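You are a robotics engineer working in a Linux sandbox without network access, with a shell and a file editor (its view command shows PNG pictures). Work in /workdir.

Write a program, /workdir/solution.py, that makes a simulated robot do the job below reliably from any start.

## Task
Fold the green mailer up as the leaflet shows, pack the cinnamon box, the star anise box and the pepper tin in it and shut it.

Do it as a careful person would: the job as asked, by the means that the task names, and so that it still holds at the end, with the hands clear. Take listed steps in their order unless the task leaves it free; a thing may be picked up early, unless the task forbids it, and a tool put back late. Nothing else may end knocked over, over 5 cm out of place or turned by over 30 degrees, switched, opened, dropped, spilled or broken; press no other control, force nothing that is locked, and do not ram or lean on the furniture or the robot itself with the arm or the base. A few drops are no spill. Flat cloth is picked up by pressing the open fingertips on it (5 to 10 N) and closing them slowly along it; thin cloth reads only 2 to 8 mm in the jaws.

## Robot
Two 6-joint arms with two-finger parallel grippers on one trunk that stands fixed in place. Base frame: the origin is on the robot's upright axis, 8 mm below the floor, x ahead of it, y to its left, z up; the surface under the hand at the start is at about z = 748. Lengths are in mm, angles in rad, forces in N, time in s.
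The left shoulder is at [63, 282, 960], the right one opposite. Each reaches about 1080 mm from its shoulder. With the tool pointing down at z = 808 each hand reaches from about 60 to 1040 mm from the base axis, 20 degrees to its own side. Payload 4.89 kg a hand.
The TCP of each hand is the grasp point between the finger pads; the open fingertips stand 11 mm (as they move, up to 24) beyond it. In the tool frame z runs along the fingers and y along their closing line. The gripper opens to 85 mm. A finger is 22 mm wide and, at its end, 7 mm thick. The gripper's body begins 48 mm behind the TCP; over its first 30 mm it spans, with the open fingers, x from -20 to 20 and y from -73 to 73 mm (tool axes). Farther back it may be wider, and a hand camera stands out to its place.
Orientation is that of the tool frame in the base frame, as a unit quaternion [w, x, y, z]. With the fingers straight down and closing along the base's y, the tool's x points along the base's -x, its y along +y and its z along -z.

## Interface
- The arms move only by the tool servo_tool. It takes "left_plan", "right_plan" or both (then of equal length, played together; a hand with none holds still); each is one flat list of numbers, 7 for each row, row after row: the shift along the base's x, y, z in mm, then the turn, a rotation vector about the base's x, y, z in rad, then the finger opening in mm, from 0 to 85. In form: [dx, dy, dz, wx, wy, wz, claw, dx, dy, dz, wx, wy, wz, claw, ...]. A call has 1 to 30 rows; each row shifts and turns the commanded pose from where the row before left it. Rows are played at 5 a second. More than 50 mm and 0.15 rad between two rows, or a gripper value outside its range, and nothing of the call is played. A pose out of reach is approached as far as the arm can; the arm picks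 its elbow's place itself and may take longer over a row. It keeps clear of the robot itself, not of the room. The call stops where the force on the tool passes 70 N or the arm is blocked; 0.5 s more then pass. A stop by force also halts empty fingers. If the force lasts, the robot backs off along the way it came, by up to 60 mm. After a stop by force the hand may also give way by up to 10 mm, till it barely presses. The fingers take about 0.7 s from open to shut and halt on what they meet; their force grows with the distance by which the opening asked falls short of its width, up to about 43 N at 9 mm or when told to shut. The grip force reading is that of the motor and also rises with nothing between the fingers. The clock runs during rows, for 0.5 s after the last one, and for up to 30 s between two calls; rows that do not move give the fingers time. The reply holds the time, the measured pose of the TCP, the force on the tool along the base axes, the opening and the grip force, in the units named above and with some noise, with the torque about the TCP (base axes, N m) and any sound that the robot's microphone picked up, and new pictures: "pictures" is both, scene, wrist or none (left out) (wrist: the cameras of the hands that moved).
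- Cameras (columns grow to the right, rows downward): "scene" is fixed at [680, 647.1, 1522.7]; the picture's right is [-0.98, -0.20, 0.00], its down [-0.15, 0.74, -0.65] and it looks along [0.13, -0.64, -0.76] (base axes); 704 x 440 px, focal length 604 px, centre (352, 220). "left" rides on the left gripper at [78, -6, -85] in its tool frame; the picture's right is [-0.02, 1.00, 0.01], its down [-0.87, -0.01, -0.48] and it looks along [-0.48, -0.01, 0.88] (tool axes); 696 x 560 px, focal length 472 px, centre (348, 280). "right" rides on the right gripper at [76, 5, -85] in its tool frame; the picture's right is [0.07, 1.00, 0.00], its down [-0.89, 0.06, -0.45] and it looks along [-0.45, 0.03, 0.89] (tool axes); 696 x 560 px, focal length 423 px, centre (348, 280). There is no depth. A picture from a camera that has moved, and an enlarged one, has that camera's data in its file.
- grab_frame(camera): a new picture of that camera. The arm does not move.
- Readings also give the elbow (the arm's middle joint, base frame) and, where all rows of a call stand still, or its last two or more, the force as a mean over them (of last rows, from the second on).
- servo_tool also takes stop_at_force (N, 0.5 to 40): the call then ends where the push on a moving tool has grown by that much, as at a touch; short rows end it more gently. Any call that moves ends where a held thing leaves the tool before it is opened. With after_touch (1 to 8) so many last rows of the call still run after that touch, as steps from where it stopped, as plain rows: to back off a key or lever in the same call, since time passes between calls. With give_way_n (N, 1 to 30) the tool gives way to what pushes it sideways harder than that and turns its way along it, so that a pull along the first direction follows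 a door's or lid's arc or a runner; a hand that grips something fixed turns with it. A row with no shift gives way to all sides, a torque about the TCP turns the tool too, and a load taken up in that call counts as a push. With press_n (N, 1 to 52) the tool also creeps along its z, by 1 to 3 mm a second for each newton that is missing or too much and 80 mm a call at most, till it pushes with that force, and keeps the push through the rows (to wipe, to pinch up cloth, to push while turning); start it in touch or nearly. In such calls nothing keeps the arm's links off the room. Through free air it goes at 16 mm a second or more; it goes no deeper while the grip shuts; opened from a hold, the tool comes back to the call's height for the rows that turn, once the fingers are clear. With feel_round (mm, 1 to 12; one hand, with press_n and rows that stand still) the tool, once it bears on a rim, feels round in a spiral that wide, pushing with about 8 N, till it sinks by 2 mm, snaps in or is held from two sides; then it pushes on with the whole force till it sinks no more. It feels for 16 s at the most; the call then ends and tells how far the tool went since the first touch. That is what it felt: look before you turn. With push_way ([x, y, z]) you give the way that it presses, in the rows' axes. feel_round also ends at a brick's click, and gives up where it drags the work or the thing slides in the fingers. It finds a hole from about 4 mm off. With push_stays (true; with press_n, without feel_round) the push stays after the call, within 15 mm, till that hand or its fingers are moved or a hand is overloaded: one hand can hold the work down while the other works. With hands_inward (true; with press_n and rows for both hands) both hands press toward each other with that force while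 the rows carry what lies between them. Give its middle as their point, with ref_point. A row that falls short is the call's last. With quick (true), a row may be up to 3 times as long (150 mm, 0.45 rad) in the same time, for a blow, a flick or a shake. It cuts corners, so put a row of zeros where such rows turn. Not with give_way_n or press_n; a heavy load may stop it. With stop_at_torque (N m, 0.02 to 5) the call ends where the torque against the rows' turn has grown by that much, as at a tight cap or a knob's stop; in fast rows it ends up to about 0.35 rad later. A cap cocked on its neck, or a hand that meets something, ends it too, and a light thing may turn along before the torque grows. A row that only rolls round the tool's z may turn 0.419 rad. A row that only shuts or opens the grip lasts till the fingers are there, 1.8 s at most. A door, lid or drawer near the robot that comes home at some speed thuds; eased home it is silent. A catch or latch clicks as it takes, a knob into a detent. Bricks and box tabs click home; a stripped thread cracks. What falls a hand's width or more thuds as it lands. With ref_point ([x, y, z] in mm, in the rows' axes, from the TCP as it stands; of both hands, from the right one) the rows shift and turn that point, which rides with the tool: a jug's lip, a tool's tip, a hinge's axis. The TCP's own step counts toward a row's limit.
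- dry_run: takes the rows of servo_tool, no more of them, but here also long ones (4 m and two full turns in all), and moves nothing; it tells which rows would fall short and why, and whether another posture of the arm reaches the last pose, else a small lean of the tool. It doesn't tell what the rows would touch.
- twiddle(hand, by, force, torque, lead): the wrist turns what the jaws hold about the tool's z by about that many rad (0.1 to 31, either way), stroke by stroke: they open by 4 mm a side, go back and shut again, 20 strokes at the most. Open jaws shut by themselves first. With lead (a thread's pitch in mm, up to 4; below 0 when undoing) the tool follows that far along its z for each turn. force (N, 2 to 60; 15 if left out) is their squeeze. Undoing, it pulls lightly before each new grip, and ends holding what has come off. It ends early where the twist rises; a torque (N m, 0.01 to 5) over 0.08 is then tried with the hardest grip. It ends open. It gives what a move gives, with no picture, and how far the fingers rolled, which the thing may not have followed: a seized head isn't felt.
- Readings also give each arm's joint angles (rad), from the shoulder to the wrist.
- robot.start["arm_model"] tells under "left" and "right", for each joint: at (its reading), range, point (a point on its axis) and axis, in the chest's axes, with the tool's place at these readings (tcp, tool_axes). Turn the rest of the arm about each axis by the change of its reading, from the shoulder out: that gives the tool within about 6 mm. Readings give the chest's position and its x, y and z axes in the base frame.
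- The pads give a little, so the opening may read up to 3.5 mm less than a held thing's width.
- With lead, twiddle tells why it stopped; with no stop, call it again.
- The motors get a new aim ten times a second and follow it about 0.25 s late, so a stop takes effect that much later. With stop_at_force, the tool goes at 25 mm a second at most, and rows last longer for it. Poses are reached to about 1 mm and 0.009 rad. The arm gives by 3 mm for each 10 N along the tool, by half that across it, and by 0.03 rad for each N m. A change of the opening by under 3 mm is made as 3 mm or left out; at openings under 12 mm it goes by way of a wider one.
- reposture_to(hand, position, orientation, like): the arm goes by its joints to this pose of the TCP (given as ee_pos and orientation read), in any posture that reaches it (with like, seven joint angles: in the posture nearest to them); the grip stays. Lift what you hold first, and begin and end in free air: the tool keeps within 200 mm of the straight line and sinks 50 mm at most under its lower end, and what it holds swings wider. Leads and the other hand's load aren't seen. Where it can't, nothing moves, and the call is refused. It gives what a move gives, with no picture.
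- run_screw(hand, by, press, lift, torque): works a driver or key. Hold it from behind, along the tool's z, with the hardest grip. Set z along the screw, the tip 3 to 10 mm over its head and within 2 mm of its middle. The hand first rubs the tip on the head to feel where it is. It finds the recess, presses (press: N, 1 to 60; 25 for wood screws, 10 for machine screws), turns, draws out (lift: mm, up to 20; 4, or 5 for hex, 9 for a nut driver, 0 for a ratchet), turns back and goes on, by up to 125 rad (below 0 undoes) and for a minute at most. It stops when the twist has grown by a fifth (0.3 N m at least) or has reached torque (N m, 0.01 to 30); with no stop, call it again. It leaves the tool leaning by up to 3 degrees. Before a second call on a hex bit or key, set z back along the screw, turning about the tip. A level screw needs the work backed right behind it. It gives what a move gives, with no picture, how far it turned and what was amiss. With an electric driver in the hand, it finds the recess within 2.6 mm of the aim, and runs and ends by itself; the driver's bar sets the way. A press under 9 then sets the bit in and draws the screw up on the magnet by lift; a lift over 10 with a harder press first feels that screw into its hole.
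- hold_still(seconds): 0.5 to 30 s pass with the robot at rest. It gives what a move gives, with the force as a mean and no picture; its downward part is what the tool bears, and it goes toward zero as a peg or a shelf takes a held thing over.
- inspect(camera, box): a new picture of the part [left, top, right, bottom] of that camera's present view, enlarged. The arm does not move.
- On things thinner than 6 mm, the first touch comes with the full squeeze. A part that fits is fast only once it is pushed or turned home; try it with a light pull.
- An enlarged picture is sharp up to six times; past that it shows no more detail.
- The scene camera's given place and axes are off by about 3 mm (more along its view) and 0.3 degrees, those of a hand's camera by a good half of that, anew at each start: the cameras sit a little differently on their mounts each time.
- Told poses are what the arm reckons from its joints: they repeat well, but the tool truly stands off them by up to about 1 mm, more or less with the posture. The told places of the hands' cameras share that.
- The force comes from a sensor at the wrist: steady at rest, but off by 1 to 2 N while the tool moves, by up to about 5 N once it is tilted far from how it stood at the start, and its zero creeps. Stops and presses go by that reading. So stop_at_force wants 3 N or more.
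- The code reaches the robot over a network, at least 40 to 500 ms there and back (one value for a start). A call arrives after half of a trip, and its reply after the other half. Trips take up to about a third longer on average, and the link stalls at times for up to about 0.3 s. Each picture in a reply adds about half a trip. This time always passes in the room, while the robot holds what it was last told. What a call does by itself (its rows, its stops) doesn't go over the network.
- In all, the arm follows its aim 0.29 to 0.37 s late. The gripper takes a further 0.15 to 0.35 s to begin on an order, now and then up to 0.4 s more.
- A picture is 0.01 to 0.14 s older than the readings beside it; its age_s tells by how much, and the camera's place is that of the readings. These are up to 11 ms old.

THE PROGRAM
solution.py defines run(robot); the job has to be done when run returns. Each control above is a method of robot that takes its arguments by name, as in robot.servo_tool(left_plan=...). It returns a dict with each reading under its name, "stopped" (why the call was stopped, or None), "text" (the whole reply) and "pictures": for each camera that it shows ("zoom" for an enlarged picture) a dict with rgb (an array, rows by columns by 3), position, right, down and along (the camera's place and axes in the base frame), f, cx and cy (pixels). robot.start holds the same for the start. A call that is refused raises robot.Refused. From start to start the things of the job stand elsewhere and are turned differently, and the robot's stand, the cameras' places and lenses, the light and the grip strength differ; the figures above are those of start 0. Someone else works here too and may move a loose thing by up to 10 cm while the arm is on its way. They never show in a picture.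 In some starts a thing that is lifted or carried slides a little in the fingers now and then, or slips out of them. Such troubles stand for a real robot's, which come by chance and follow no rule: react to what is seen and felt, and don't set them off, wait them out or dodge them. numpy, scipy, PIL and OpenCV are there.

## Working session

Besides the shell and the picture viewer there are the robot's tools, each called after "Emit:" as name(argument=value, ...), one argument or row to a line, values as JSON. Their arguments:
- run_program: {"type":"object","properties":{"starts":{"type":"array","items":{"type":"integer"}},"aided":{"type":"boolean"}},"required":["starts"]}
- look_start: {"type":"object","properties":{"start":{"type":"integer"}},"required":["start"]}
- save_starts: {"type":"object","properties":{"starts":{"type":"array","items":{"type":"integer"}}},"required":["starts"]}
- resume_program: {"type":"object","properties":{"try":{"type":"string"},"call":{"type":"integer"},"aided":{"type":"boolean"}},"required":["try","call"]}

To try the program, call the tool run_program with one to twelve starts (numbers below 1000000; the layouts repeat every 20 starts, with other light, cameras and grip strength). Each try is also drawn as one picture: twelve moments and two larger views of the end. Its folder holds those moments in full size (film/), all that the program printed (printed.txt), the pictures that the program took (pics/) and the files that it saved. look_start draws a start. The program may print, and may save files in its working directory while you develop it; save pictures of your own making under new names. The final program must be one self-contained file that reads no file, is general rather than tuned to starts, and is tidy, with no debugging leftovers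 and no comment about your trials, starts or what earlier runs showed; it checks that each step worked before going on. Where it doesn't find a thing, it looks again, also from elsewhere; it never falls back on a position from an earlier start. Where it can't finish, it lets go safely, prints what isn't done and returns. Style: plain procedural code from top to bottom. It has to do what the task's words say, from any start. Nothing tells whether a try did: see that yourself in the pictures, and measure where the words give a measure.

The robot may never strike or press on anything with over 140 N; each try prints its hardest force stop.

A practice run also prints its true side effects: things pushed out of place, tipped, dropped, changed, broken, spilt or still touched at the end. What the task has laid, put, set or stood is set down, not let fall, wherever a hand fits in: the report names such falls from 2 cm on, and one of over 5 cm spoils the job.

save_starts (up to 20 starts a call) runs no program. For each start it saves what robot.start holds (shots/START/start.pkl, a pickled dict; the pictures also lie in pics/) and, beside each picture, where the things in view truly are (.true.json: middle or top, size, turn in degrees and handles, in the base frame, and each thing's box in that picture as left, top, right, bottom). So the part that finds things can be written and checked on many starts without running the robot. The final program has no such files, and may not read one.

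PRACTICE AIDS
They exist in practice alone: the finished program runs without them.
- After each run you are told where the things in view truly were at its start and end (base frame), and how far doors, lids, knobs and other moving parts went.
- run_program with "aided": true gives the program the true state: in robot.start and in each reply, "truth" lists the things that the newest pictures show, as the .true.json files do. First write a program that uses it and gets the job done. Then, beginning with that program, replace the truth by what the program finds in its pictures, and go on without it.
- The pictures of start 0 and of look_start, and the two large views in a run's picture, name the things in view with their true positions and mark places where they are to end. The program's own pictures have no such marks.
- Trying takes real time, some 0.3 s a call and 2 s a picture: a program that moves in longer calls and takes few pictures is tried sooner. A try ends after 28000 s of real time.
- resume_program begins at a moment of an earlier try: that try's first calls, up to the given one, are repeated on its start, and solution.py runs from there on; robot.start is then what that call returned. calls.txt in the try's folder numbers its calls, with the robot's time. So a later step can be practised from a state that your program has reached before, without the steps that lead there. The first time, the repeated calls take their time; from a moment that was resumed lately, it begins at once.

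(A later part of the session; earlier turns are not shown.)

```bash
cd /workdir && cat src/f_fold.py src/g_run.py
```

```text
# ---------------------------------------------------------------- folding

def prise_front_wall(attempt):
    """Lays the blank square and lifts its front wall far enough for a finger to get under it."""
    a, b, H = sizes()
    holder, finger = tool(-1, 40, 0, 0), tool(1, 0, 0, -90)
    slide_to_site()
    move({-1: at([15, 10, 70], holder), 1: at([25, -b - H - 17, 70], finger)})
    press({-1: (20, 10, holder, 0)}, 50)
    prise(1, np.array([25, -b, 1.5]), -Y, H, finger, 34 + 3 * attempt, 60)


def at_front_wall(y, z, opening=0):
    return at([35, y - box['b'], z], tool(1, 15, 0, 0), opening)


def scoop_front_wall():
    """Gets a finger under the half raised front wall, stands the wall up and pinches it."""
    H = box['H']
    move({1: at_front_wall(15 - H, H + 30, 60)})
    move({1: [at_front_wall(y, z, 60) for y, z in ((20 - H, 12), (35 - H, 14), (0, H - 27))]}, step=10)
    move({1: at_front_wall(0, H - 27)}, wait=4)


def release_front_wall():
    """Follows the front wall as it springs back, so that it doesn't push the mailer away."""
    H = box['H']
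    move({1: [at_front_wall(-opening / 2, H - 27, opening) for opening in (12, 24, 36, 48, 60)]}, step=6, wait=1)
    move({1: at_front_wall(-30, H + 30, 60)}, step=20)


def crease_back_wall(attempt):
    """Holds the back wall down and swings the base up by the front wall, so that the lid comes off the table."""
    a, b, H = sizes()
    holder = tool(-1, 40, 5, 0)

    def swung(angles, drawn=0):
        return [at_front_wall(2 * b * (1 - c) - drawn, H - 27 + 2 * b * n) for c, n in map(cs, angles)]

    move({-1: at([-45, b + H - 18, 25], holder)})
    press({-1: (-45, b + H - 18, holder, 0)}, 40)
    scoop_front_wall()
    move({1: swung(range(10, 61, 10))}, step=10)
    call('hold_still', seconds=4 + 5 * attempt)
    move({1: swung([50, 40, 32])}, step=10)
    move({-1: shifted(-1, 30 * Z)}, step=10)
    move({-1: [at([-70, b + H - 18, 140], holder), at([-110, 0, 160], holder)]})
    move({1: swung([32, 20, 10], 30) + swung([0])}, step=12)
    release_front_wall()


def under_wing(s, angle, aside=0):
    """The pose in which a finger pushes the lid, and with it the back wall, by a wing."""
    a, b, H = sizes()
    return behind(np.array([s * (a + H - 43 + aside), b, 1.5]), Y, Z, angle, H + 62, tool(s, 50, 0, -90))


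def raise_lid(attempt):
    """Holds the base down and pushes the lid up by a wing."""
    holder = tool(-1, 30, -5, -90)
    move({-1: at([-60, 0, 110], holder), 1: [at([box['a'] + 80, 0, 110], tool(1, 50, 0, -90)), under_wing(1, 15, 40)]})
    press({-1: (-55, 0, holder, 0)}, 35)
    move({1: [under_wing(1, angle) for angle in range(15, 91, 15)]}, step=12)
    call('hold_still', seconds=5)
    move({1: [under_wing(1, angle) for angle in (75, 60, 40)] + [under_wing(1, 40, 50)]}, step=20)


def make_room(attempt):
    """With the lid up, a mailer that lies too near the robot for the hands can go nearer to the leaflet."""
    if not attempt:
        site['x'] += outward()
    if away_from(site):
        holder = tool(-1, 40, 0, 0)
        move({-1: at([-box['a'] - 30, 0, 100], holder)})
        press({-1: (-box['a'] - 30, 0, holder, 0)}, 30)
        scoop_front_wall()
        rise([-1], 60)
        box.update(site)
        move({1: at_front_wall(0, box['H'] - 26)}, step=8)
        release_front_wall()


def hold_left_side():
    a, b, H = sizes()
    holder = tool(-1, 30, 0, 0)
    move({-1: at([-a - H - 25, 0, 100], holder, 66)})
    press({-1: (-a - H - 25, 0, holder, 66)}, 45)


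def stand_back_wall(attempt):
    """Card springs back by almost half, so the wall is bent far over and held there."""
    a, b, H = sizes()

    def over(angles):
        return [behind(np.array([30, b, 1.5]), Y, Z, angle, H - 10, tool(1, 25, 0, -90)) for angle in angles]

    hold_left_side()
    move({1: [at([a + 80, 0, 110], tool(1, 50, 0, -90)), under_wing(1, 32, 45), under_wing(1, 32)]})
    move({1: [under_wing(1, angle) for angle in range(40, 116, 15)] + over([125, 138, 148, 156])}, step=12, wait=2)
    call('hold_still', seconds=15 + 5 * attempt)
    move({1: over([145, 130, 115]) + [under_wing(1, 100), under_wing(1, 85), under_wing(1, 80, 50)]}, step=20)


def stand_front_wall(attempt):
    """Like the back wall, the front wall is bent far over so that it stays upright."""
    a, b, H = sizes()

    def before(angle, radius=H - 14):
        return behind(np.array([-35, -b, 1.5]), -Y, Z, angle, radius, tool(1, 20, -15, -90))

    hold_left_side()
    move({1: [before(50, H + 60), before(25, H + 20)]})
    move({1: [before(35, H - 4)] + [before(angle) for angle in range(45, 151, 15)]}, step=7, wait=2)
    call('hold_still', seconds=15 + 5 * attempt)
    move({1: [before(angle) for angle in range(150, 74, -15)] + [before(70, H + 30)]}, step=12)


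def hold_front_wall(s, middle=False, goal=site):
    """Pinches the front wall upright, brings the mailer back to its site and presses it on the table."""
    a, b, H = sizes()
    axes, x, z = (tool(s, 20, 0, 0), 0, H - 25) if middle else (tool(s, 42, 0, 0), s * (a - 56), H - 15)
    approach = ([x, -b - 30, H + 40], [x, -b - 2, H + 20], [x, -b - 2, z])
    move({s: [at(tips, axes, 30 if middle else 50) for tips in approach]}, step=30, wait=1)
    move({s: at([x, -b, z], axes)}, wait=4)
    if reading(s, 'gripper_width') < 1.5:
        raise RuntimeError('the front wall is not between the fingers')
    if away_from(goal):
        box.update(goal)
        move({s: at([x, -b, z + 1], axes)}, step=6)
    move({s: at([x, -b, z - (6 if middle else 9)], axes)}, step=2, wait=1)


def let_go(s):
    """Lets go of the front wall."""
    move({s: shifted(s, 8 * Z)}, step=4)
    move({s: opened(s, 30)}, wait=3)
    move({s: [shifted(s, 30 * Z), shifted(s, [0, -30, 35])]}, step=20)


def fold_ear(attempt, s, end):
    """Sweeps an ear of the back wall (end 1) or the front wall (end -1) round, flat against its wall."""
    a, b, H = sizes()

    def sweep(angle, radius=b - 20, height=0):
        if end > 0:
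            axes = tool(s, np.interp(angle, [80, 140], [60, 15]), np.interp(angle, [30, 90], [0, -27]), -90)
            height += np.interp(angle, [50, 110, 160], [11, 24, 7])
        else:
            axes = tool(s, 15, np.interp(angle, [100, 150], [0, 8]), -90)
            height += 15
        hinge = np.array([s * (a - 3.6), end * b, height + extent(axes, -Z)])
        return behind(hinge, s * X, -end * Y, angle, radius, axes)

    move({s: [sweep(10 * end, b + 45, 60), sweep(-15, b + 40, 10), sweep(-50, b + 25), sweep(-52)]})
    move({s: [sweep(angle) for angle in (*range(-30, 151, 20), 165, 179 + 5 * end)]}, step=8, wait=5 + 10 * attempt)
    move({s: [sweep(angle) for angle in (150, 125, 100, 75)] + [sweep(70, height=H + 10)]}, step=15)


def fold_ears(attempt, s):
    hold_front_wall(-s)
    for end, ear in ((1, 'back ear'), (-1, 'front ear')):
        if box[f'{SIDES[s]} {ear}'] < 80 or end < 0:
            fold_ear(attempt, s, end)
    let_go(-s)


def prise_side(attempt, s):
    """Lifts a side's inner wall far enough for the fingers to pinch it."""
    a, b, H = sizes()
    finger = tool(s, 0, 0, 0)
    hold_front_wall(-s)
    move({s: at([s * (a + 2 * H + 22), -25, H + 10], finger)})
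    prise(s, np.array([s * (a + H + 7.3), -25, 1.5]), s * X, H - 2.1, finger, 22 + 2 * attempt, 58)
    let_go(-s)


def raise_side(attempt, s):
    """Pinches the inner wall and swings the outer wall up by it."""
    a, b, H = sizes()

    def on_inner(wall, angle, radius, opening):
        """The fingers round the inner wall, which points at an angle while the outer wall stands at another."""
        tips = s * a * X + 1.5 * Z + H * toward(s, wall) + 7.3 * toward(s, wall + 8) + radius * toward(s, angle)
        return at(np.maximum(tips, [-np.inf, 0, 19]), tool(s, min(90 - angle, 45), -10, -90), opening)

    angle = np.clip(box[f'{SIDES[s]} inner wall'], 20, 70)
    hold_front_wall(-s)
    move({s: [on_inner(0, 60, H + 70, 30), on_inner(0, angle, H + 25, 30)]})
    move({s: [on_inner(0, angle, H - 16, 30), on_inner(0, 45, H - 24, 30)]}, step=6)
    move({s: on_inner(0, 45, H - 24, 0)}, wait=4)
    move({s: [on_inner(wall, 45 + 0.75 * wall, H - 24, 0) for wall in range(10, 81, 10)]}, step=8, wait=10)
    move({s: [on_inner(wall, wall + 27, H - 24, 0) for wall in (70, 60, 50, 42)]}, step=12)
    move({s: opened(s, 30)}, wait=3)
    move({s: on_inner(42, 69, H + 25, 30)}, step=20)
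    let_go(-s)


def roll_side(attempt, s):
    """Stands a side wall up, rolls its inner wall over the ears and squeezes it till its tab clicks home."""
    a, b, H = sizes()
    out, upright = s * X, tool(s, 0, -16, -90)

    def inner(wall, angle, radius, opening):
        """A finger behind the inner wall, which points at an angle while the outer wall stands at another."""
        axes, way = upright, toward(s, angle + 90)
        inward = -axes[:, 1] * np.sign(axes[:, 1] @ out)
        tips = a * out + 1.5 * Z + H * toward(s, wall) + 7.3 * toward(s, min(0.4 * wall + 0.6 * angle, 180))
        tips += radius * toward(s, angle) - inward * opening / 2
        tips -= way * (1.5 + max(0, 6.5 * inward @ way, (12.5 * inward - 7 * axes[:, 2]) @ way))
        tips[2] = max(tips[2], 2 + extent(axes, -Z))
        return at(tips, axes, opening)

    def outer(angle, radius):
        return behind(a * out + 1.5 * Z, out, Z, angle, radius, tool(s, np.clip(90 - angle, 0, 40), -16, -90))

    def at_rim(x, z, opening=0):
        return at([s * (a + x), 0, H + z], upright, opening)

    hold_front_wall(-s)
    move({s: [at([s * (a + 80), 0, 110], tool(s, 50, 0, -90)), under_wing(s, 58, 45), under_wing(s, 58)]})
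    move({s: [under_wing(s, angle) for angle in (70, 82, 92)]}, step=12, wait=3)
    move({s: [under_wing(s, 80), under_wing(s, 78, 45)]}, step=12)
    move({s: [outer(35, 2 * H + 30), outer(18, 2 * H), outer(22, H + 15)]}, step=25)
    move({s: [outer(angle, H) for angle in (30, 45, 60, 75)] + [outer(90, H + 8)]}, step=8, wait=1)
    move({s: [at_rim(2.5, 15), at_rim(-6.5, 9), at_rim(-8.5, 2.5), at_rim(-7.5, -6)]}, step=4, wait=5)
    move({s: [at_rim(-7, 5), at_rim(10, 16), at_rim(48, 18), inner(40, 105, 24, 60)]}, step=12, wait=2)
    move({s: [inner(*place, 60) for place in ((48, 125, 24), (70, 152, 26), (90, 175, 30), (90, 200, 34))]},
         step=7, wait=1)
    move({s: [inner(90, angle, 34, 34 * cs(angle - 180)[0] + 10.3 + play)
              for angle, play in ((205, 10), (210, 3), (220, 1), (230, 1))]}, step=4)
    clicks = link['clicks']
    move({s: [inner(90, 240, 35, 28.5), at_rim(-11.5, -38, 26), at_rim(-10.5, 12 - H, 24)]}, step=5)
    for opening in (19, 14, 10.5, 5):
        if link['clicks'] == clicks:
            move({s: at_rim(1.5 - max(opening, 10.3) / 2, 12 - H, opening)}, wait=7)
    move({s: opened(s, 30)}, wait=4)
    rise([s], H + 25)
    move({s: at_rim(-4, 10)}, step=5, wait=2)
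    move({s: at_rim(-4, -4)}, step=2, wait=3)
    rise([s], H + 25)
    let_go(-s)
    box.update({'front wall': 90, 'back wall': 90}, **on_side(s, wall_top=90, inner_wall=90, back_ear=90, front_ear=90))


def fold_wing(attempt, s):
    """Sweeps a wing round with one finger, then squeezes it against the lid."""
    a, b, H = sizes()
    axes = tool(s, 65, 0, 0)
    front_finger = FINGERTIPS[FINGERTIPS[:, 1] * axes[1, 1] < 0]

    def sweep(angle, radius=H - 22):
        c, n = cs(angle)
        way = -c * Y - n * s * X
        tips = np.array([s * (a - 11), b + (H - 4) / 2, H + 54]) + radius * (c * s * X - n * Y)
        reach = max((front_finger @ (way @ axes)).max(), 11 * abs(axes[:, 0] @ way))
        return at(tips - way * (1.5 + reach), axes, H - 4)

    def squeeze(x, y, opening):
        return at([s * (a - x), b - y, H + 54], axes, opening)

    hold_front_wall(-s, middle=True)
    move({s: [sweep(0, H + 23), sweep(-25, H + 23), sweep(-30)]})
    move({s: [sweep(angle) for angle in (-10, 15, 40, 65, 90, 110)] + [squeeze(36, 12, 36)]}, step=7)
    move({s: [squeeze(40, 5, 18), squeeze(40, 2, 0)]}, step=3, wait=2 + 5 * attempt)
    move({s: [squeeze(36, 12, 36), sweep(100), sweep(60), sweep(30, H + 23)]}, step=9)
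    let_go(-s)


def flap_frame(opening, fold):
    """The tuck flap's hinge and axes (Z along it, Y outward) with the lid open and the flap folded so far."""
    a, b, H = sizes()
    c, n = cs(opening)
    return np.array([0, b - (2 * b - 3.5) * c, H + 1.5 + (2 * b - 3.5) * n]), rot(X, 90 - opening + fold)


def fold_flap(attempt):
    """Pinches the tuck flap and folds it while the lid leans back, which keeps the wrist off the table."""
    a, b, H = sizes()
    pinch = tool(1, 45, 0, 0)

    def holding_flap(opening, fold, jaws=0, away=0):
        hinge, axes = flap_frame(opening, fold)
        return at(hinge + axes @ ([a - 52, 0, H - 34] - away * pinch[:, 2]), axes @ pinch, jaws)

    bent = np.clip(box['tuck flap'], 0, 55)
    hold_front_wall(-1)
    move({1: [at([a + 90, 0, H + 2 * b + 60], pinch, 50), holding_flap(90, bent, 50, 70), holding_flap(90, bent, 50)]},
         step=25, wait=1)
    move({1: holding_flap(90, bent)}, wait=4)
    move({1: [holding_flap(*angles) for angles in np.linspace([90, bent], [130, 100], 6)[1:]]}, step=8, wait=3)
    call('hold_still', seconds=8)
    move({1: [holding_flap(110, 65), holding_flap(85, 55)]}, step=10, wait=1)
    move({1: holding_flap(85, 55, 40)}, wait=3)
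    move({1: holding_flap(85, 55, 40, 60)}, step=15)
    let_go(-1)


def shut_lid(attempt):
    """One hand backs the mailer; the other straddles lid and flap, tucks the flap in and presses the lid home."""
    a, b, H = sizes()
    upright, backing = tool(1, 0, 0, 0), tool(-1, 45, 22, -45)

    def on_flap(opening, fold, radius):
        hinge, axes = flap_frame(opening, fold)
        return hinge + axes @ [0, 1.5, radius]

    def leading(opening, fold, radius=30):
        return at(on_flap(opening, fold, radius) + 29 * Y, upright, 58)

    def straddling(opening, fold, radius):
        front, rear = on_flap(opening, fold, radius), on_flap(opening, 0, -36)
        _, run, climb = rear - front
        return at((front + rear) / 2, tool(1, 0, -np.degrees(np.arctan2(climb, run)), 0), np.hypot(run, climb))

    y = b + 1.5 + extent(backing, -Y)
    move({1: [at([a + 40, 40, 2 * H + 2 * b + 25], upright, 58), leading(90, 10, 50), leading(92, 40)],
          -1: at([-a - 90, y + 25, H], backing)})
    move({1: [leading(92, 60, 28), leading(80, 75), leading(68, 82), leading(50, 85)]}, step=6)
    move({-1: [at([5, y + 25, H - 15], backing), at([5, y - 3.5, H - 15], backing)]}, step=20)
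    tucked = np.degrees(np.arcsin((H - 25) / (2 * b - 3.5)))
    for opening, fold, below in ((44, 100, 26), (38, 118, 24), (31, 122, 24), (24, 115, 28), (tucked, tucked + 93, 32)):
        move({1: straddling(opening, fold, H - below)}, step=5, wait=2)
    for opening in (13, 6, 0, -4):
        move({1: at(on_flap(opening, 0, -36) - 21 * Y, upright, 42)}, step=4, wait=3)
    call('hold_still', seconds=3)
    home = fingertips(1)[2] < H + 5
    move({1: shifted(1, 60 * Z), -1: shifted(-1, 25 * Y)}, step=8)
    move({1: shifted(1, [80, 0, 40]), -1: shifted(-1, [-60, 0, 100])})
    if not home:
        raise RuntimeError('the lid did not go down to the rim')


# ---------------------------------------------------------------- the job

def prepare(attempt):
    """Finds everything and clears the spices out of the way."""
    survey()
    look()
    for name in LOOKS:
        if not find_spice(name, table['pictures']) and not seek(name):
            raise RuntimeError(f'the {name} was not found')
    table['points'] = np.vstack([face for thing in (box, *spices.values()) for face in thing['faces'](thing)])
    choose_site()
    for name in sorted(LOOKS, key=lambda name: -abs(spices[name]['y'])):
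        put_aside(name)


def steps():
    """Each step's title, the hinge angles that it is to leave, its action and that action's arguments."""
    return [
        ('find the mailer and the spices', {}, prepare),
        ('lift the front wall', {'front wall': 30}, prise_front_wall),
        ('crease the back wall', {'back wall': 28, 'front wall': 47}, crease_back_wall),
        ('raise the lid', {'back wall': 48}, raise_lid),
        ('make room for the hands', {}, make_room),
        ('stand the back up', {'back wall': 90, 'left back ear': -25, 'right back ear': -25}, stand_back_wall),
        ('stand the front up', {'front wall': 83, 'left front ear': -15, 'right front ear': -15}, stand_front_wall),
        *[(f'fold the {SIDES[s]} ears in', {'back wall': 70, **on_side(s, back_ear=90, front_ear=84)}, fold_ears, s)
          for s in (1, -1)],
        *[step for s in (-1, 1) for step in (
            (f'lift the {SIDES[s]} side', on_side(s, inner_wall=25), prise_side, s),
            (f'raise the {SIDES[s]} side', on_side(s, outer_wall=44, inner_wall=24), raise_side, s),
            (f'roll and lock the {SIDES[s]} side', on_side(s, outer_wall=90), roll_side, s))],
        *[(f'pack the {name}', {}, pack, name) for name in (ANISE, TIN, CINNAMON)],
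        ('fold the right wing', on_side(1, lid_wing=95), fold_wing, 1),
        ('fold the tuck flap', {'tuck flap': 52}, fold_flap),
        ('fold the left wing', on_side(-1, lid_wing=95), fold_wing, -1),
        ('shut the lid', {'lid': 90, 'tuck flap': 90}, shut_lid)]


def achieve(title, angles, action, *arguments):
    """Tries a step till the mailer looks as it should."""
    for attempt in range(3):
        try:
            action(attempt, *arguments)
            finished = True
        except (RuntimeError, link['robot'].Refused) as trouble:
            print(f'Trouble in trying to {title}: {trouble}')
            withdraw()
            finished = False
        box.update(angles)
        look(*angles)
        if finished and all(box[hinge] > angle - 14 for hinge, angle in angles.items() if angle > 0):
            return
    raise RuntimeError(f'the tries to {title} failed')


def run(robot):
    link.update(robot=robot, reply=robot.start, clicks=0)
    aim.update({s: measured(s) for s in SIDES})
    remaining = steps()
    try:
        while remaining:
            achieve(*remaining[0])
            remaining.pop(0)
    except (RuntimeError, robot.Refused) as trouble:
        print(f'Stopped, since {trouble}. Not done:', ', '.join(step[0] for step in remaining))
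        withdraw()
```

```bash
cd /workdir && cat src/c_vision.py src/d_place.py
```

```text
# ---------------------------------------------------------------- seeing

def pictures_of(reply):
    """The reply's pictures, with colour measures that are taken relative to the table's colour.
    Glare washes yellow out, so what is very bright next to yellow counts as yellow."""
    result = []
    for camera, picture in reply['pictures'].items():
        log = np.log(cv2.GaussianBlur(picture['rgb'].astype(np.float32), (0, 0), 0.7) + 6)
        tint, bright = log[..., 1:2] - log[..., ::2], log.mean(2)
        plain = (bright > 4.1) & (abs(tint - [-0.06, 0.12]) < [0.2, 0.3]).all(2)
        if not plain.any():
            continue
        green, warm = np.moveaxis(tint - np.median(tint[plain], 0), 2, 0)
        bright = bright - np.median(bright[plain])
        card = (green > 0.17) & (warm > -0.05)
        hidden = (bright < -0.8) & (abs(green) < 0.17)
        votes = np.where(card, 1, np.where(hidden, 0, -1)).astype(np.float32)
        cuts = cv2.morphologyEx(np.clip(green, 0, 0.3), cv2.MORPH_BLACKHAT, np.ones((9, 9)))
        yellow = np.clip(warm, 0, 0.7) * (green < 0.04) * (warm > -1.5 * green - 0.1)
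        vivid = cv2.erode(np.uint8((yellow > 0.42) & (bright > -0.6)), np.ones((3, 3)))
        glare = np.clip(2 * (bright - 0.25), 0, 0.6) * cv2.dilate(vivid, np.ones((121, 121)))
        result.append(dict(
            picture, camera=camera, axes=np.column_stack([picture['right'], picture['down'], picture['along']]),
            cuts=3 * cv2.GaussianBlur(cuts, (0, 0), 1.5), hidden=hidden.astype(np.float32),
            bright=np.clip(bright, -0.5, 1) - 2 * np.clip(green - 0.15, 0, 0.3),
            green=np.clip(green, 0, 0.4), red=np.clip(-green, 0, 0.7) * (warm < 0.1 - 1.2 * green),
            yellow=np.maximum(yellow, glare * (green < 0.04)),
            votes=cv2.resize(votes, None, fx=0.25, fy=0.25, interpolation=cv2.INTER_AREA)))
    return result


def camera_of(picture):
    """The camera's place and axes, corrected by its mounting error."""
    error = np.array([box.get((picture['camera'], k), 0.0) for k in range(6)])
    return picture['position'] + picture['axes'] @ error[:3], picture['axes'] @ rot(error[3:], 1)


def project(picture, points):
    position, axes = camera_of(picture)
    seen = (points - position) @ axes
    return picture['f'] * seen[..., :2] / np.maximum(seen[..., 2:], 20) + [picture['cx'] - 0.5, picture['cy'] - 0.5]


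def on_plane(picture, pixels, z):
    position, axes = camera_of(picture)
    rays = np.c_[(pixels + 0.5 - [picture['cx'], picture['cy']]) / picture['f'], np.ones(len(pixels))] @ axes.T
    return position + rays * ((z - position[2]) / np.minimum(rays[:, 2:], -0.01))


def sample(image, pixels, outside=0.0):
    return cv2.remap(image, pixels.astype(np.float32), None, cv2.INTER_LINEAR, borderValue=outside)


def silhouette(outlines, shape):
    mask = np.zeros(shape, np.uint8)
    for outline in outlines:
        cv2.fillPoly(mask, [np.int32(np.round(outline * 16))], 1, shift=4)
    return mask


def agreement(mailer, pictures):
    """Green pixels less other pixels under the mailer's silhouette."""
    faces = mailer_faces(mailer)
    corners, ends = np.vstack(faces), np.cumsum([len(face) for face in faces])[:-1]
    return sum((silhouette(np.split((project(p, corners) - 1.5) / 4, ends), p['votes'].shape) * p['votes']).sum()
               for p in pictures)


def cut_edges(mailer, pictures):
    """How much of the panels' outlines lies on the thin brown lines that cut card shows."""
    score = 0
    for picture in pictures:
        outlines = [np.int32(np.round(project(picture, face) * 16)) for face in mailer_faces(mailer)]
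        drawn = cv2.polylines(np.zeros(picture['cuts'].shape, np.uint8), outlines, True, 1, shift=4)
        score += picture['cuts'][drawn > 0].sum()
    return score


def match(mailer, pictures, steps):
    """Roughly fits the named numbers of the mailer, in ever smaller steps, to the green areas."""
    best = agreement(mailer, pictures)
    for scale in (1, 0.5, 0.25, 0.1):
        before = None
        while best != before:
            before = best
            for name, step in steps.items():
                for sign in (1, -1):
                    trial = {**mailer, name: mailer[name] + sign * scale * step}
                    score = agreement(trial, pictures)
                    if score > best + 2:
                        best, mailer = score, trial
    return mailer


def find_edges(thing, picture, search):
    """Seeks colour edges across the thing's silhouette. Gives, for points of the silhouette, their
    make-up from the corners, their offset, the normal, the distance to the edge and if one is there."""
    faces = thing['faces'](thing)
    corners, first, outlines, blends, offsets, normals = np.vstack(faces), 0, [], [], [], []
    for face in faces:
        offset = unit(np.cross(face, np.roll(face, -1, 0)).sum(0)) * thing['thickness'] / 2
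        offset *= np.sign(offset @ (picture['position'] - face[0]))
        outline = project(picture, face + offset)
        outlines.append(outline)
        sense = np.sign(cv2.contourArea(np.float32(outline), True))
        for i, step in enumerate(np.roll(outline, -1, 0) - outline):
            count = min(int(np.linalg.norm(step) / 6 + 0.7), 60)
            for share in (np.arange(count) + 0.5) / max(count, 1):
                blend = np.zeros(len(corners))
                blend[[first + i, first + (i + 1) % len(face)]] = 1 - share, share
                blends.append(blend)
                offsets.append(offset)
                normals.append(sense * unit([step[1], -step[0]]))
        first += len(face)
    blends, offsets = np.reshape(blends, (-1, len(corners))), np.reshape(offsets, (-1, 3))
    normals = np.reshape(normals, (-1, 2))
    if not len(normals):
        return blends, offsets, normals, np.zeros(0), np.zeros(0, bool)
    reach_out = np.arange(-search - 2, search + 2.1, 0.5)
    lines = project(picture, blends @ corners + offsets)[:, None] + reach_out[:, None] * normals[:, None]
    covered = sample(silhouette(outlines, picture['hidden'].shape), lines[:, reach_out >= 3]).any(1)
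    keep = ~covered & (sample(picture['hidden'], lines[:, [0, -1]], 1.0).max(1) < 0.5)
    profiles = sample(picture[thing['colour']], lines)[keep]
    fall = np.maximum(profiles[:, :-4] - profiles[:, 4:], 0)
    middles = reach_out[2:-2]
    peak = middles[(fall * (1 - 0.3 * abs(middles) / search)).argmax(1)]
    near = fall * (abs(middles - peak[:, None]) <= 2) + 1e-9
    return blends[keep], offsets[keep], normals[keep], near @ middles / near.sum(1), fall.max(1) > 0.07


def fit(thing, pictures, spreads, searches=(12, 8, 5, 4, 4)):
    """Fits the named numbers of a thing, each known beforehand to within its spread, to the edges
    in the pictures. Gives the share of the visible silhouette that lies on an edge."""
    names, spread = list(spreads), np.array(list(spreads.values()), float)
    gone, share = np.zeros(len(names)), 0
    for search in searches:
        edges = [find_edges(thing, picture, search) for picture in pictures]

        def positions():
            corners = np.vstack(thing['faces'](thing))
            return np.concatenate([(project(picture, blends @ corners + offsets) * normals).sum(1)
                                   for picture, (blends, offsets, normals, _, _) in zip(pictures, edges)])

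        if sum(edge[4].sum() for edge in edges) < 10:
            return 0
        miss, found = (np.concatenate([edge[k] for edge in edges]) for k in (3, 4))
        present, slopes = positions(), []
        for name, step in zip(names, spread / 100):
            thing[name] += step
            slopes.append((positions() - present) * 100)
            thing[name] -= step
        slopes = np.array(slopes)
        weighted = slopes * found / (1 + (3 * miss / search) ** 2) ** 2 / 4
        change = np.linalg.solve(weighted @ slopes.T + np.eye(len(names)), weighted @ miss - gone)
        gone += change
        for name, step in zip(names, change * spread):
            thing[name] += step
        share = np.mean(found & (abs(miss - change @ slopes) < 2.5))
    return share


def find_blank(pictures):
    """Finds the flat blank wherever it lies and however it is turned; gives how well it fits."""
    box.update(dict.fromkeys([*HINGES, *MOUNTING], 0.0), z=742, a=88, b=53, H=57,
               thickness=3, colour='green', faces=mailer_faces)
    guesses = [match({**box, 'x': x, 'y': 0, 'yaw': yaw}, pictures, {'x': 50, 'y': 50, 'yaw': 15})
               for x in (430, 680) for yaw in range(-180, 180, 45)]
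    box.update(max(guesses, key=lambda guess: agreement(guess, pictures)))
    box.update(match(box, pictures, {'x': 10, 'y': 10, 'yaw': 4, 'a': 6, 'b': 3, 'H': 3}))
    return fit(box, pictures, {**BLANK, 'z': 10}, (20, 14, 10, 7, 5, 4))


def recognise(pictures, doubtful):
    """Fits the mailer anew, near its last place or wherever it has been pushed; gives how well it fits."""
    guesses = [dict(box), dict(match(box, pictures, {'x': 40, 'y': 40, 'yaw': 12}))]
    for guess in guesses:
        fit(guess, pictures, {'x': 15, 'y': 15, 'yaw': 8}, (12, 6))
        for name in doubtful:
            trials = [{**guess, name: angle} for angle in np.arange(-40, box[name] + 14, 4)]
            guess.update(max(trials, key=lambda trial: agreement(trial, pictures) + cut_edges(trial, pictures)
                             - abs(trial[name] - box[name]) / 2))
    spreads = {'x': 15, 'y': 15, 'yaw': 8, **{name: 4 if name in doubtful else 2 for name in HINGES}}
    shares = [fit(guess, pictures, spreads) for guess in guesses]
    if max(shares) > 0.5:
        box.update(guesses[np.argmax(shares)])
    return max(shares)


def carton_guesses(name, picture):
    """Places and turns of patches that have about a carton's colour and size."""
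    colour, length, width = LOOKS[name]
    for level in (0.4, 0.2):
        mask = cv2.morphologyEx(np.uint8(picture[colour] > level), cv2.MORPH_OPEN, np.ones((3, 3)))
        mask = cv2.morphologyEx(mask, cv2.MORPH_CLOSE, np.ones((7, 7)))
        for contour in cv2.findContours(mask, cv2.RETR_EXTERNAL, cv2.CHAIN_APPROX_SIMPLE)[0]:
            outline = np.float32(on_plane(picture, contour[:, 0], box['z'] + 12)[:, :2])
            (x, y), sides, yaw = cv2.minAreaRect(outline)
            if 0.5 < cv2.contourArea(outline) / (length * width) < 2.5 and max(sides) < length + 40:
                yield x, y, yaw
                yield x, y, yaw + 90


def tin_guesses(picture):
    """Places of discs that are brighter than what lies round them on all sides."""
    grid = np.stack(np.meshgrid(np.arange(100, 1150, 2), np.arange(-650, 650, 2), box['z'] + 18), -1)[:, :, 0]
    flat = sample(picture['bright'], project(picture, grid))
    disc = cv2.morphologyEx(flat, cv2.MORPH_CLOSE, np.ones((3, 3)))
    ways = np.transpose(cs(np.arange(0, 360, 22.5)))
    rims = [np.roll(disc, np.int32(np.round(8 * way)), (0, 1)) - np.roll(flat, np.int32(np.round(14 * way)), (0, 1))
            for way in ways]
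    score = cv2.GaussianBlur(np.sort(rims, 0)[1], (0, 0), 1)
    for _ in range(2):
        row, column = np.unravel_index(score.argmax(), score.shape)
        if score[row, column] > 0.09:
            yield grid[row, column, 0], grid[row, column, 1], 0
        cv2.circle(score, (int(column), int(row)), 15, 0, -1)


def find_spice(name, pictures):
    """Finds a spice on the table and notes it in spices; tells whether it was found."""
    colour, length, width = LOOKS[name]
    spreads = {'x': 15, 'y': 15, 'width': 3, 'height': 1}
    if name != TIN:
        spreads.update(yaw=15, length=4)
    best = 0.55
    for picture in pictures:
        for x, y, yaw in tin_guesses(picture) if name == TIN else carton_guesses(name, picture):
            if not (100 < x < 1150 and abs(y) < 650):
                continue
            spice = dict(x=x, y=y, z=box['z'], yaw=yaw, length=length, width=width, height=18, thickness=0,
                         colour=colour, faces=tin_faces if name == TIN else carton_faces)
            score = fit(spice, pictures, spreads, (10, 7, 5, 4))
            score -= 3 * ((spice['length'] / length - 1) ** 2 + (spice['width'] / width - 1) ** 2)
            outline = cv2.convexHull(np.float32(project(picture, np.vstack(spice['faces'](spice)))))
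            score *= min(6 * find_edges(spice, picture, 4)[4].sum() / cv2.arcLength(outline, True), 1)
            if score > best:
                handy = 45 * hand_for(frame(spice)[0])
                best, spices[name] = score, {**spice, 'yaw': handy + wrap(spice['yaw'] - handy, 180)}
    return best > 0.55


# ---------------------------------------------------------------- finding and placing the blank

def survey():
    """Measures the blank, and the cameras' mounting errors, from several sides."""
    pictures = pictures_of(link['reply'])
    for elsewhere, distance in ((480, 460), (650, 500), (560, 430), (420, 480)):
        middle = to_base(35 * Y, box) if find_blank(pictures) > 0.4 else np.array([elsewhere, 0, 742])
        middle = np.clip(middle, [430, -120, 725], [760, 120, 760])
        move({s: viewing(s, middle - s * 200 * Y, distance) for s in SIDES}, wait=2)
        pictures = snapshots(SIDES)
        if find_blank(pictures) < 0.5:
            continue
        for camera in (-20, 40):
            move({s: viewing(s, middle - s * 20 * Y, 420, camera, 8, -camera / 3) for s in SIDES}, wait=2)
            pictures += snapshots(SIDES)
        if fit(box, pictures, {**BLANK, 'z': 10}) > 0.65:
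            box['z'] += feel_card()
            fit(box, pictures, BLANK)
            table['pictures'] = pictures
            return
    raise RuntimeError('the mailer was not found')


def feel_card():
    """Touches the flat card with both hands; gives how much higher it lies than was thought."""
    square = rot(Z, -90 - box['yaw'])
    move({s: [at(square @ [85 * s, 0, z] + 5 * Y, square @ tool(s, 12, 0, -90)) for z in (170, 25)] for s in SIDES},
         wait=1)
    heights = []
    for s in SIDES:
        if move({s: shifted(s, -35 * Z)}, step=2, stop_at_force=6):
            raise RuntimeError('the card was not felt')
        heights.append(fingertips(s)[2] - extent(aim[s][1], -Z) - 3)
    rise(SIDES, 120)
    return np.mean(heights)


def look(*doubtful, sides=tuple(SIDES)):
    """Finds anew where the mailer stands and how its hinges stand, above all the doubtful ones."""
    rise(sides, box['H'] + 25)
    pictures = []
    for out, back, distance in ((12, 2, 390), (5, 8, 490), (20, 15, 450)):
        middle = to_base([0, 10, 40], box)
        move({s: viewing(s, middle - s * 40 * Y, distance, -45, out, back) for s in sides}, wait=2)
        pictures = snapshots(sides) + pictures
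        if recognise(pictures, doubtful) > 0.5:
            return
    raise RuntimeError('the mailer was not recognised')


def table_margin(points):
    """How far points lie behind any front edge that the table can have, given where things lay on it."""
    normals = np.array(cs(np.arange(-24, 25, 6)))
    return (points[:, :2] @ normals - (table['points'][:, :2] @ normals).min(0)).min(1)


def reach_back(place):
    """How far the blank reaches toward the leaflet, whichever way that may be turned."""
    return (np.vstack(mailer_faces({**box, **place}))[:, :2] @ [[1, 1, 1], [-0.45, 0, 0.45]]).max(0)


def choose_site():
    """The blank is to lie square to the robot, on the table and no nearer to the leaflet than it is."""
    a, b, H = sizes()
    site.update(x=0, y=np.clip(to_base(35 * Y, box)[1], -20, 20), z=box['z'], yaw=-90)
    room = reach_back(box) - reach_back(site)
    site['x'] = min(room[1], np.clip(room.min(), 460, 700))
    borne = to_base([[a, -b, 0], [-a, -b, 0], [-a - H - 25, -30, 0]], site)
    site['x'] += max(0, 5 - table_margin(borne).min())


def away_from(goal):
    return abs(wrap(goal['yaw'] - box['yaw'])) > 4 or np.hypot(goal['x'] - box['x'], goal['y'] - box['y']) > 12


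def course(turn):
    """The blank's places on its way to the site; it reaches no farther back than at the two ends."""
    limit, places = np.maximum(reach_back(box), reach_back(site)), []
    for x, y, angle in np.linspace([box['x'], box['y'], 0], [site['x'], site['y'], turn], 2 + int(abs(turn) / 5))[1:]:
        places.append({**box, 'x': x, 'y': y, 'yaw': box['yaw'] + angle})
        places[-1]['x'] -= max(0, *(reach_back(places[-1]) - limit))
    return places


def slide_to_site():
    """Slides and turns the flat blank with a hand in each notch between ear and wing. Where it starts
    with its lid toward the robot, the hands change notches half way. They lean to reach a far notch."""
    a, b, H = sizes()

    def in_notch(s, out, z, place=box):
        tips = {side: [side * facing * (a + 21 + out), b + H + 11 + out / 4, z] for side in SIDES}
        ways = {side: from_shoulder(side, to_base(tips[side], place)) @ frame(place)[1] for side in SIDES}
        leans = {side: np.clip((890 - np.linalg.norm(way)) / 4.2, -30, 0) * unit(way) for side, way in ways.items()}
        axes = tool(1, leans[1][0] + leans[-1][0], leans[s][1], -90 * facing)
        return at(tips[s] + extent(axes, -Z) * Z, axes, 0, place)

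    for _ in range(8):
        if not away_from(site):
            return
        turn = wrap(site['yaw'] - box['yaw'])
        facing = 1 if abs(turn) < 97 else -1
        stations = [place for place in course(turn) if facing > 0 or abs(wrap(place['yaw'] + 90)) > 82]
        move({s: [in_notch(s, 12, 60), in_notch(s, 12, 12)] for s in SIDES}, wait=2)
        low = {s: 12.8 + extent(aim[s][1], -Z) - fingertips(s)[2] for s in SIDES}
        move({s: [in_notch(s, 12, low[s]), in_notch(s, 0, low[s])] for s in SIDES}, step=3)
        move({s: [in_notch(s, 0, low[s], place) for place in stations] for s in SIDES}, step=10, stop_at_force=20)
        between = measured(facing)[0] - measured(-facing)[0]
        box['yaw'] = np.degrees(np.arctan2(between[1], between[0]))
        box['x'], box['y'], _ = measured(-facing)[0] + between / 2 - frame(box)[1][:, 1] * (b + H + 11)
        move({s: shifted(s, [6 * s * facing, 0, 2]) for s in SIDES})
        look()
    raise RuntimeError('the mailer would not slide into place')
```

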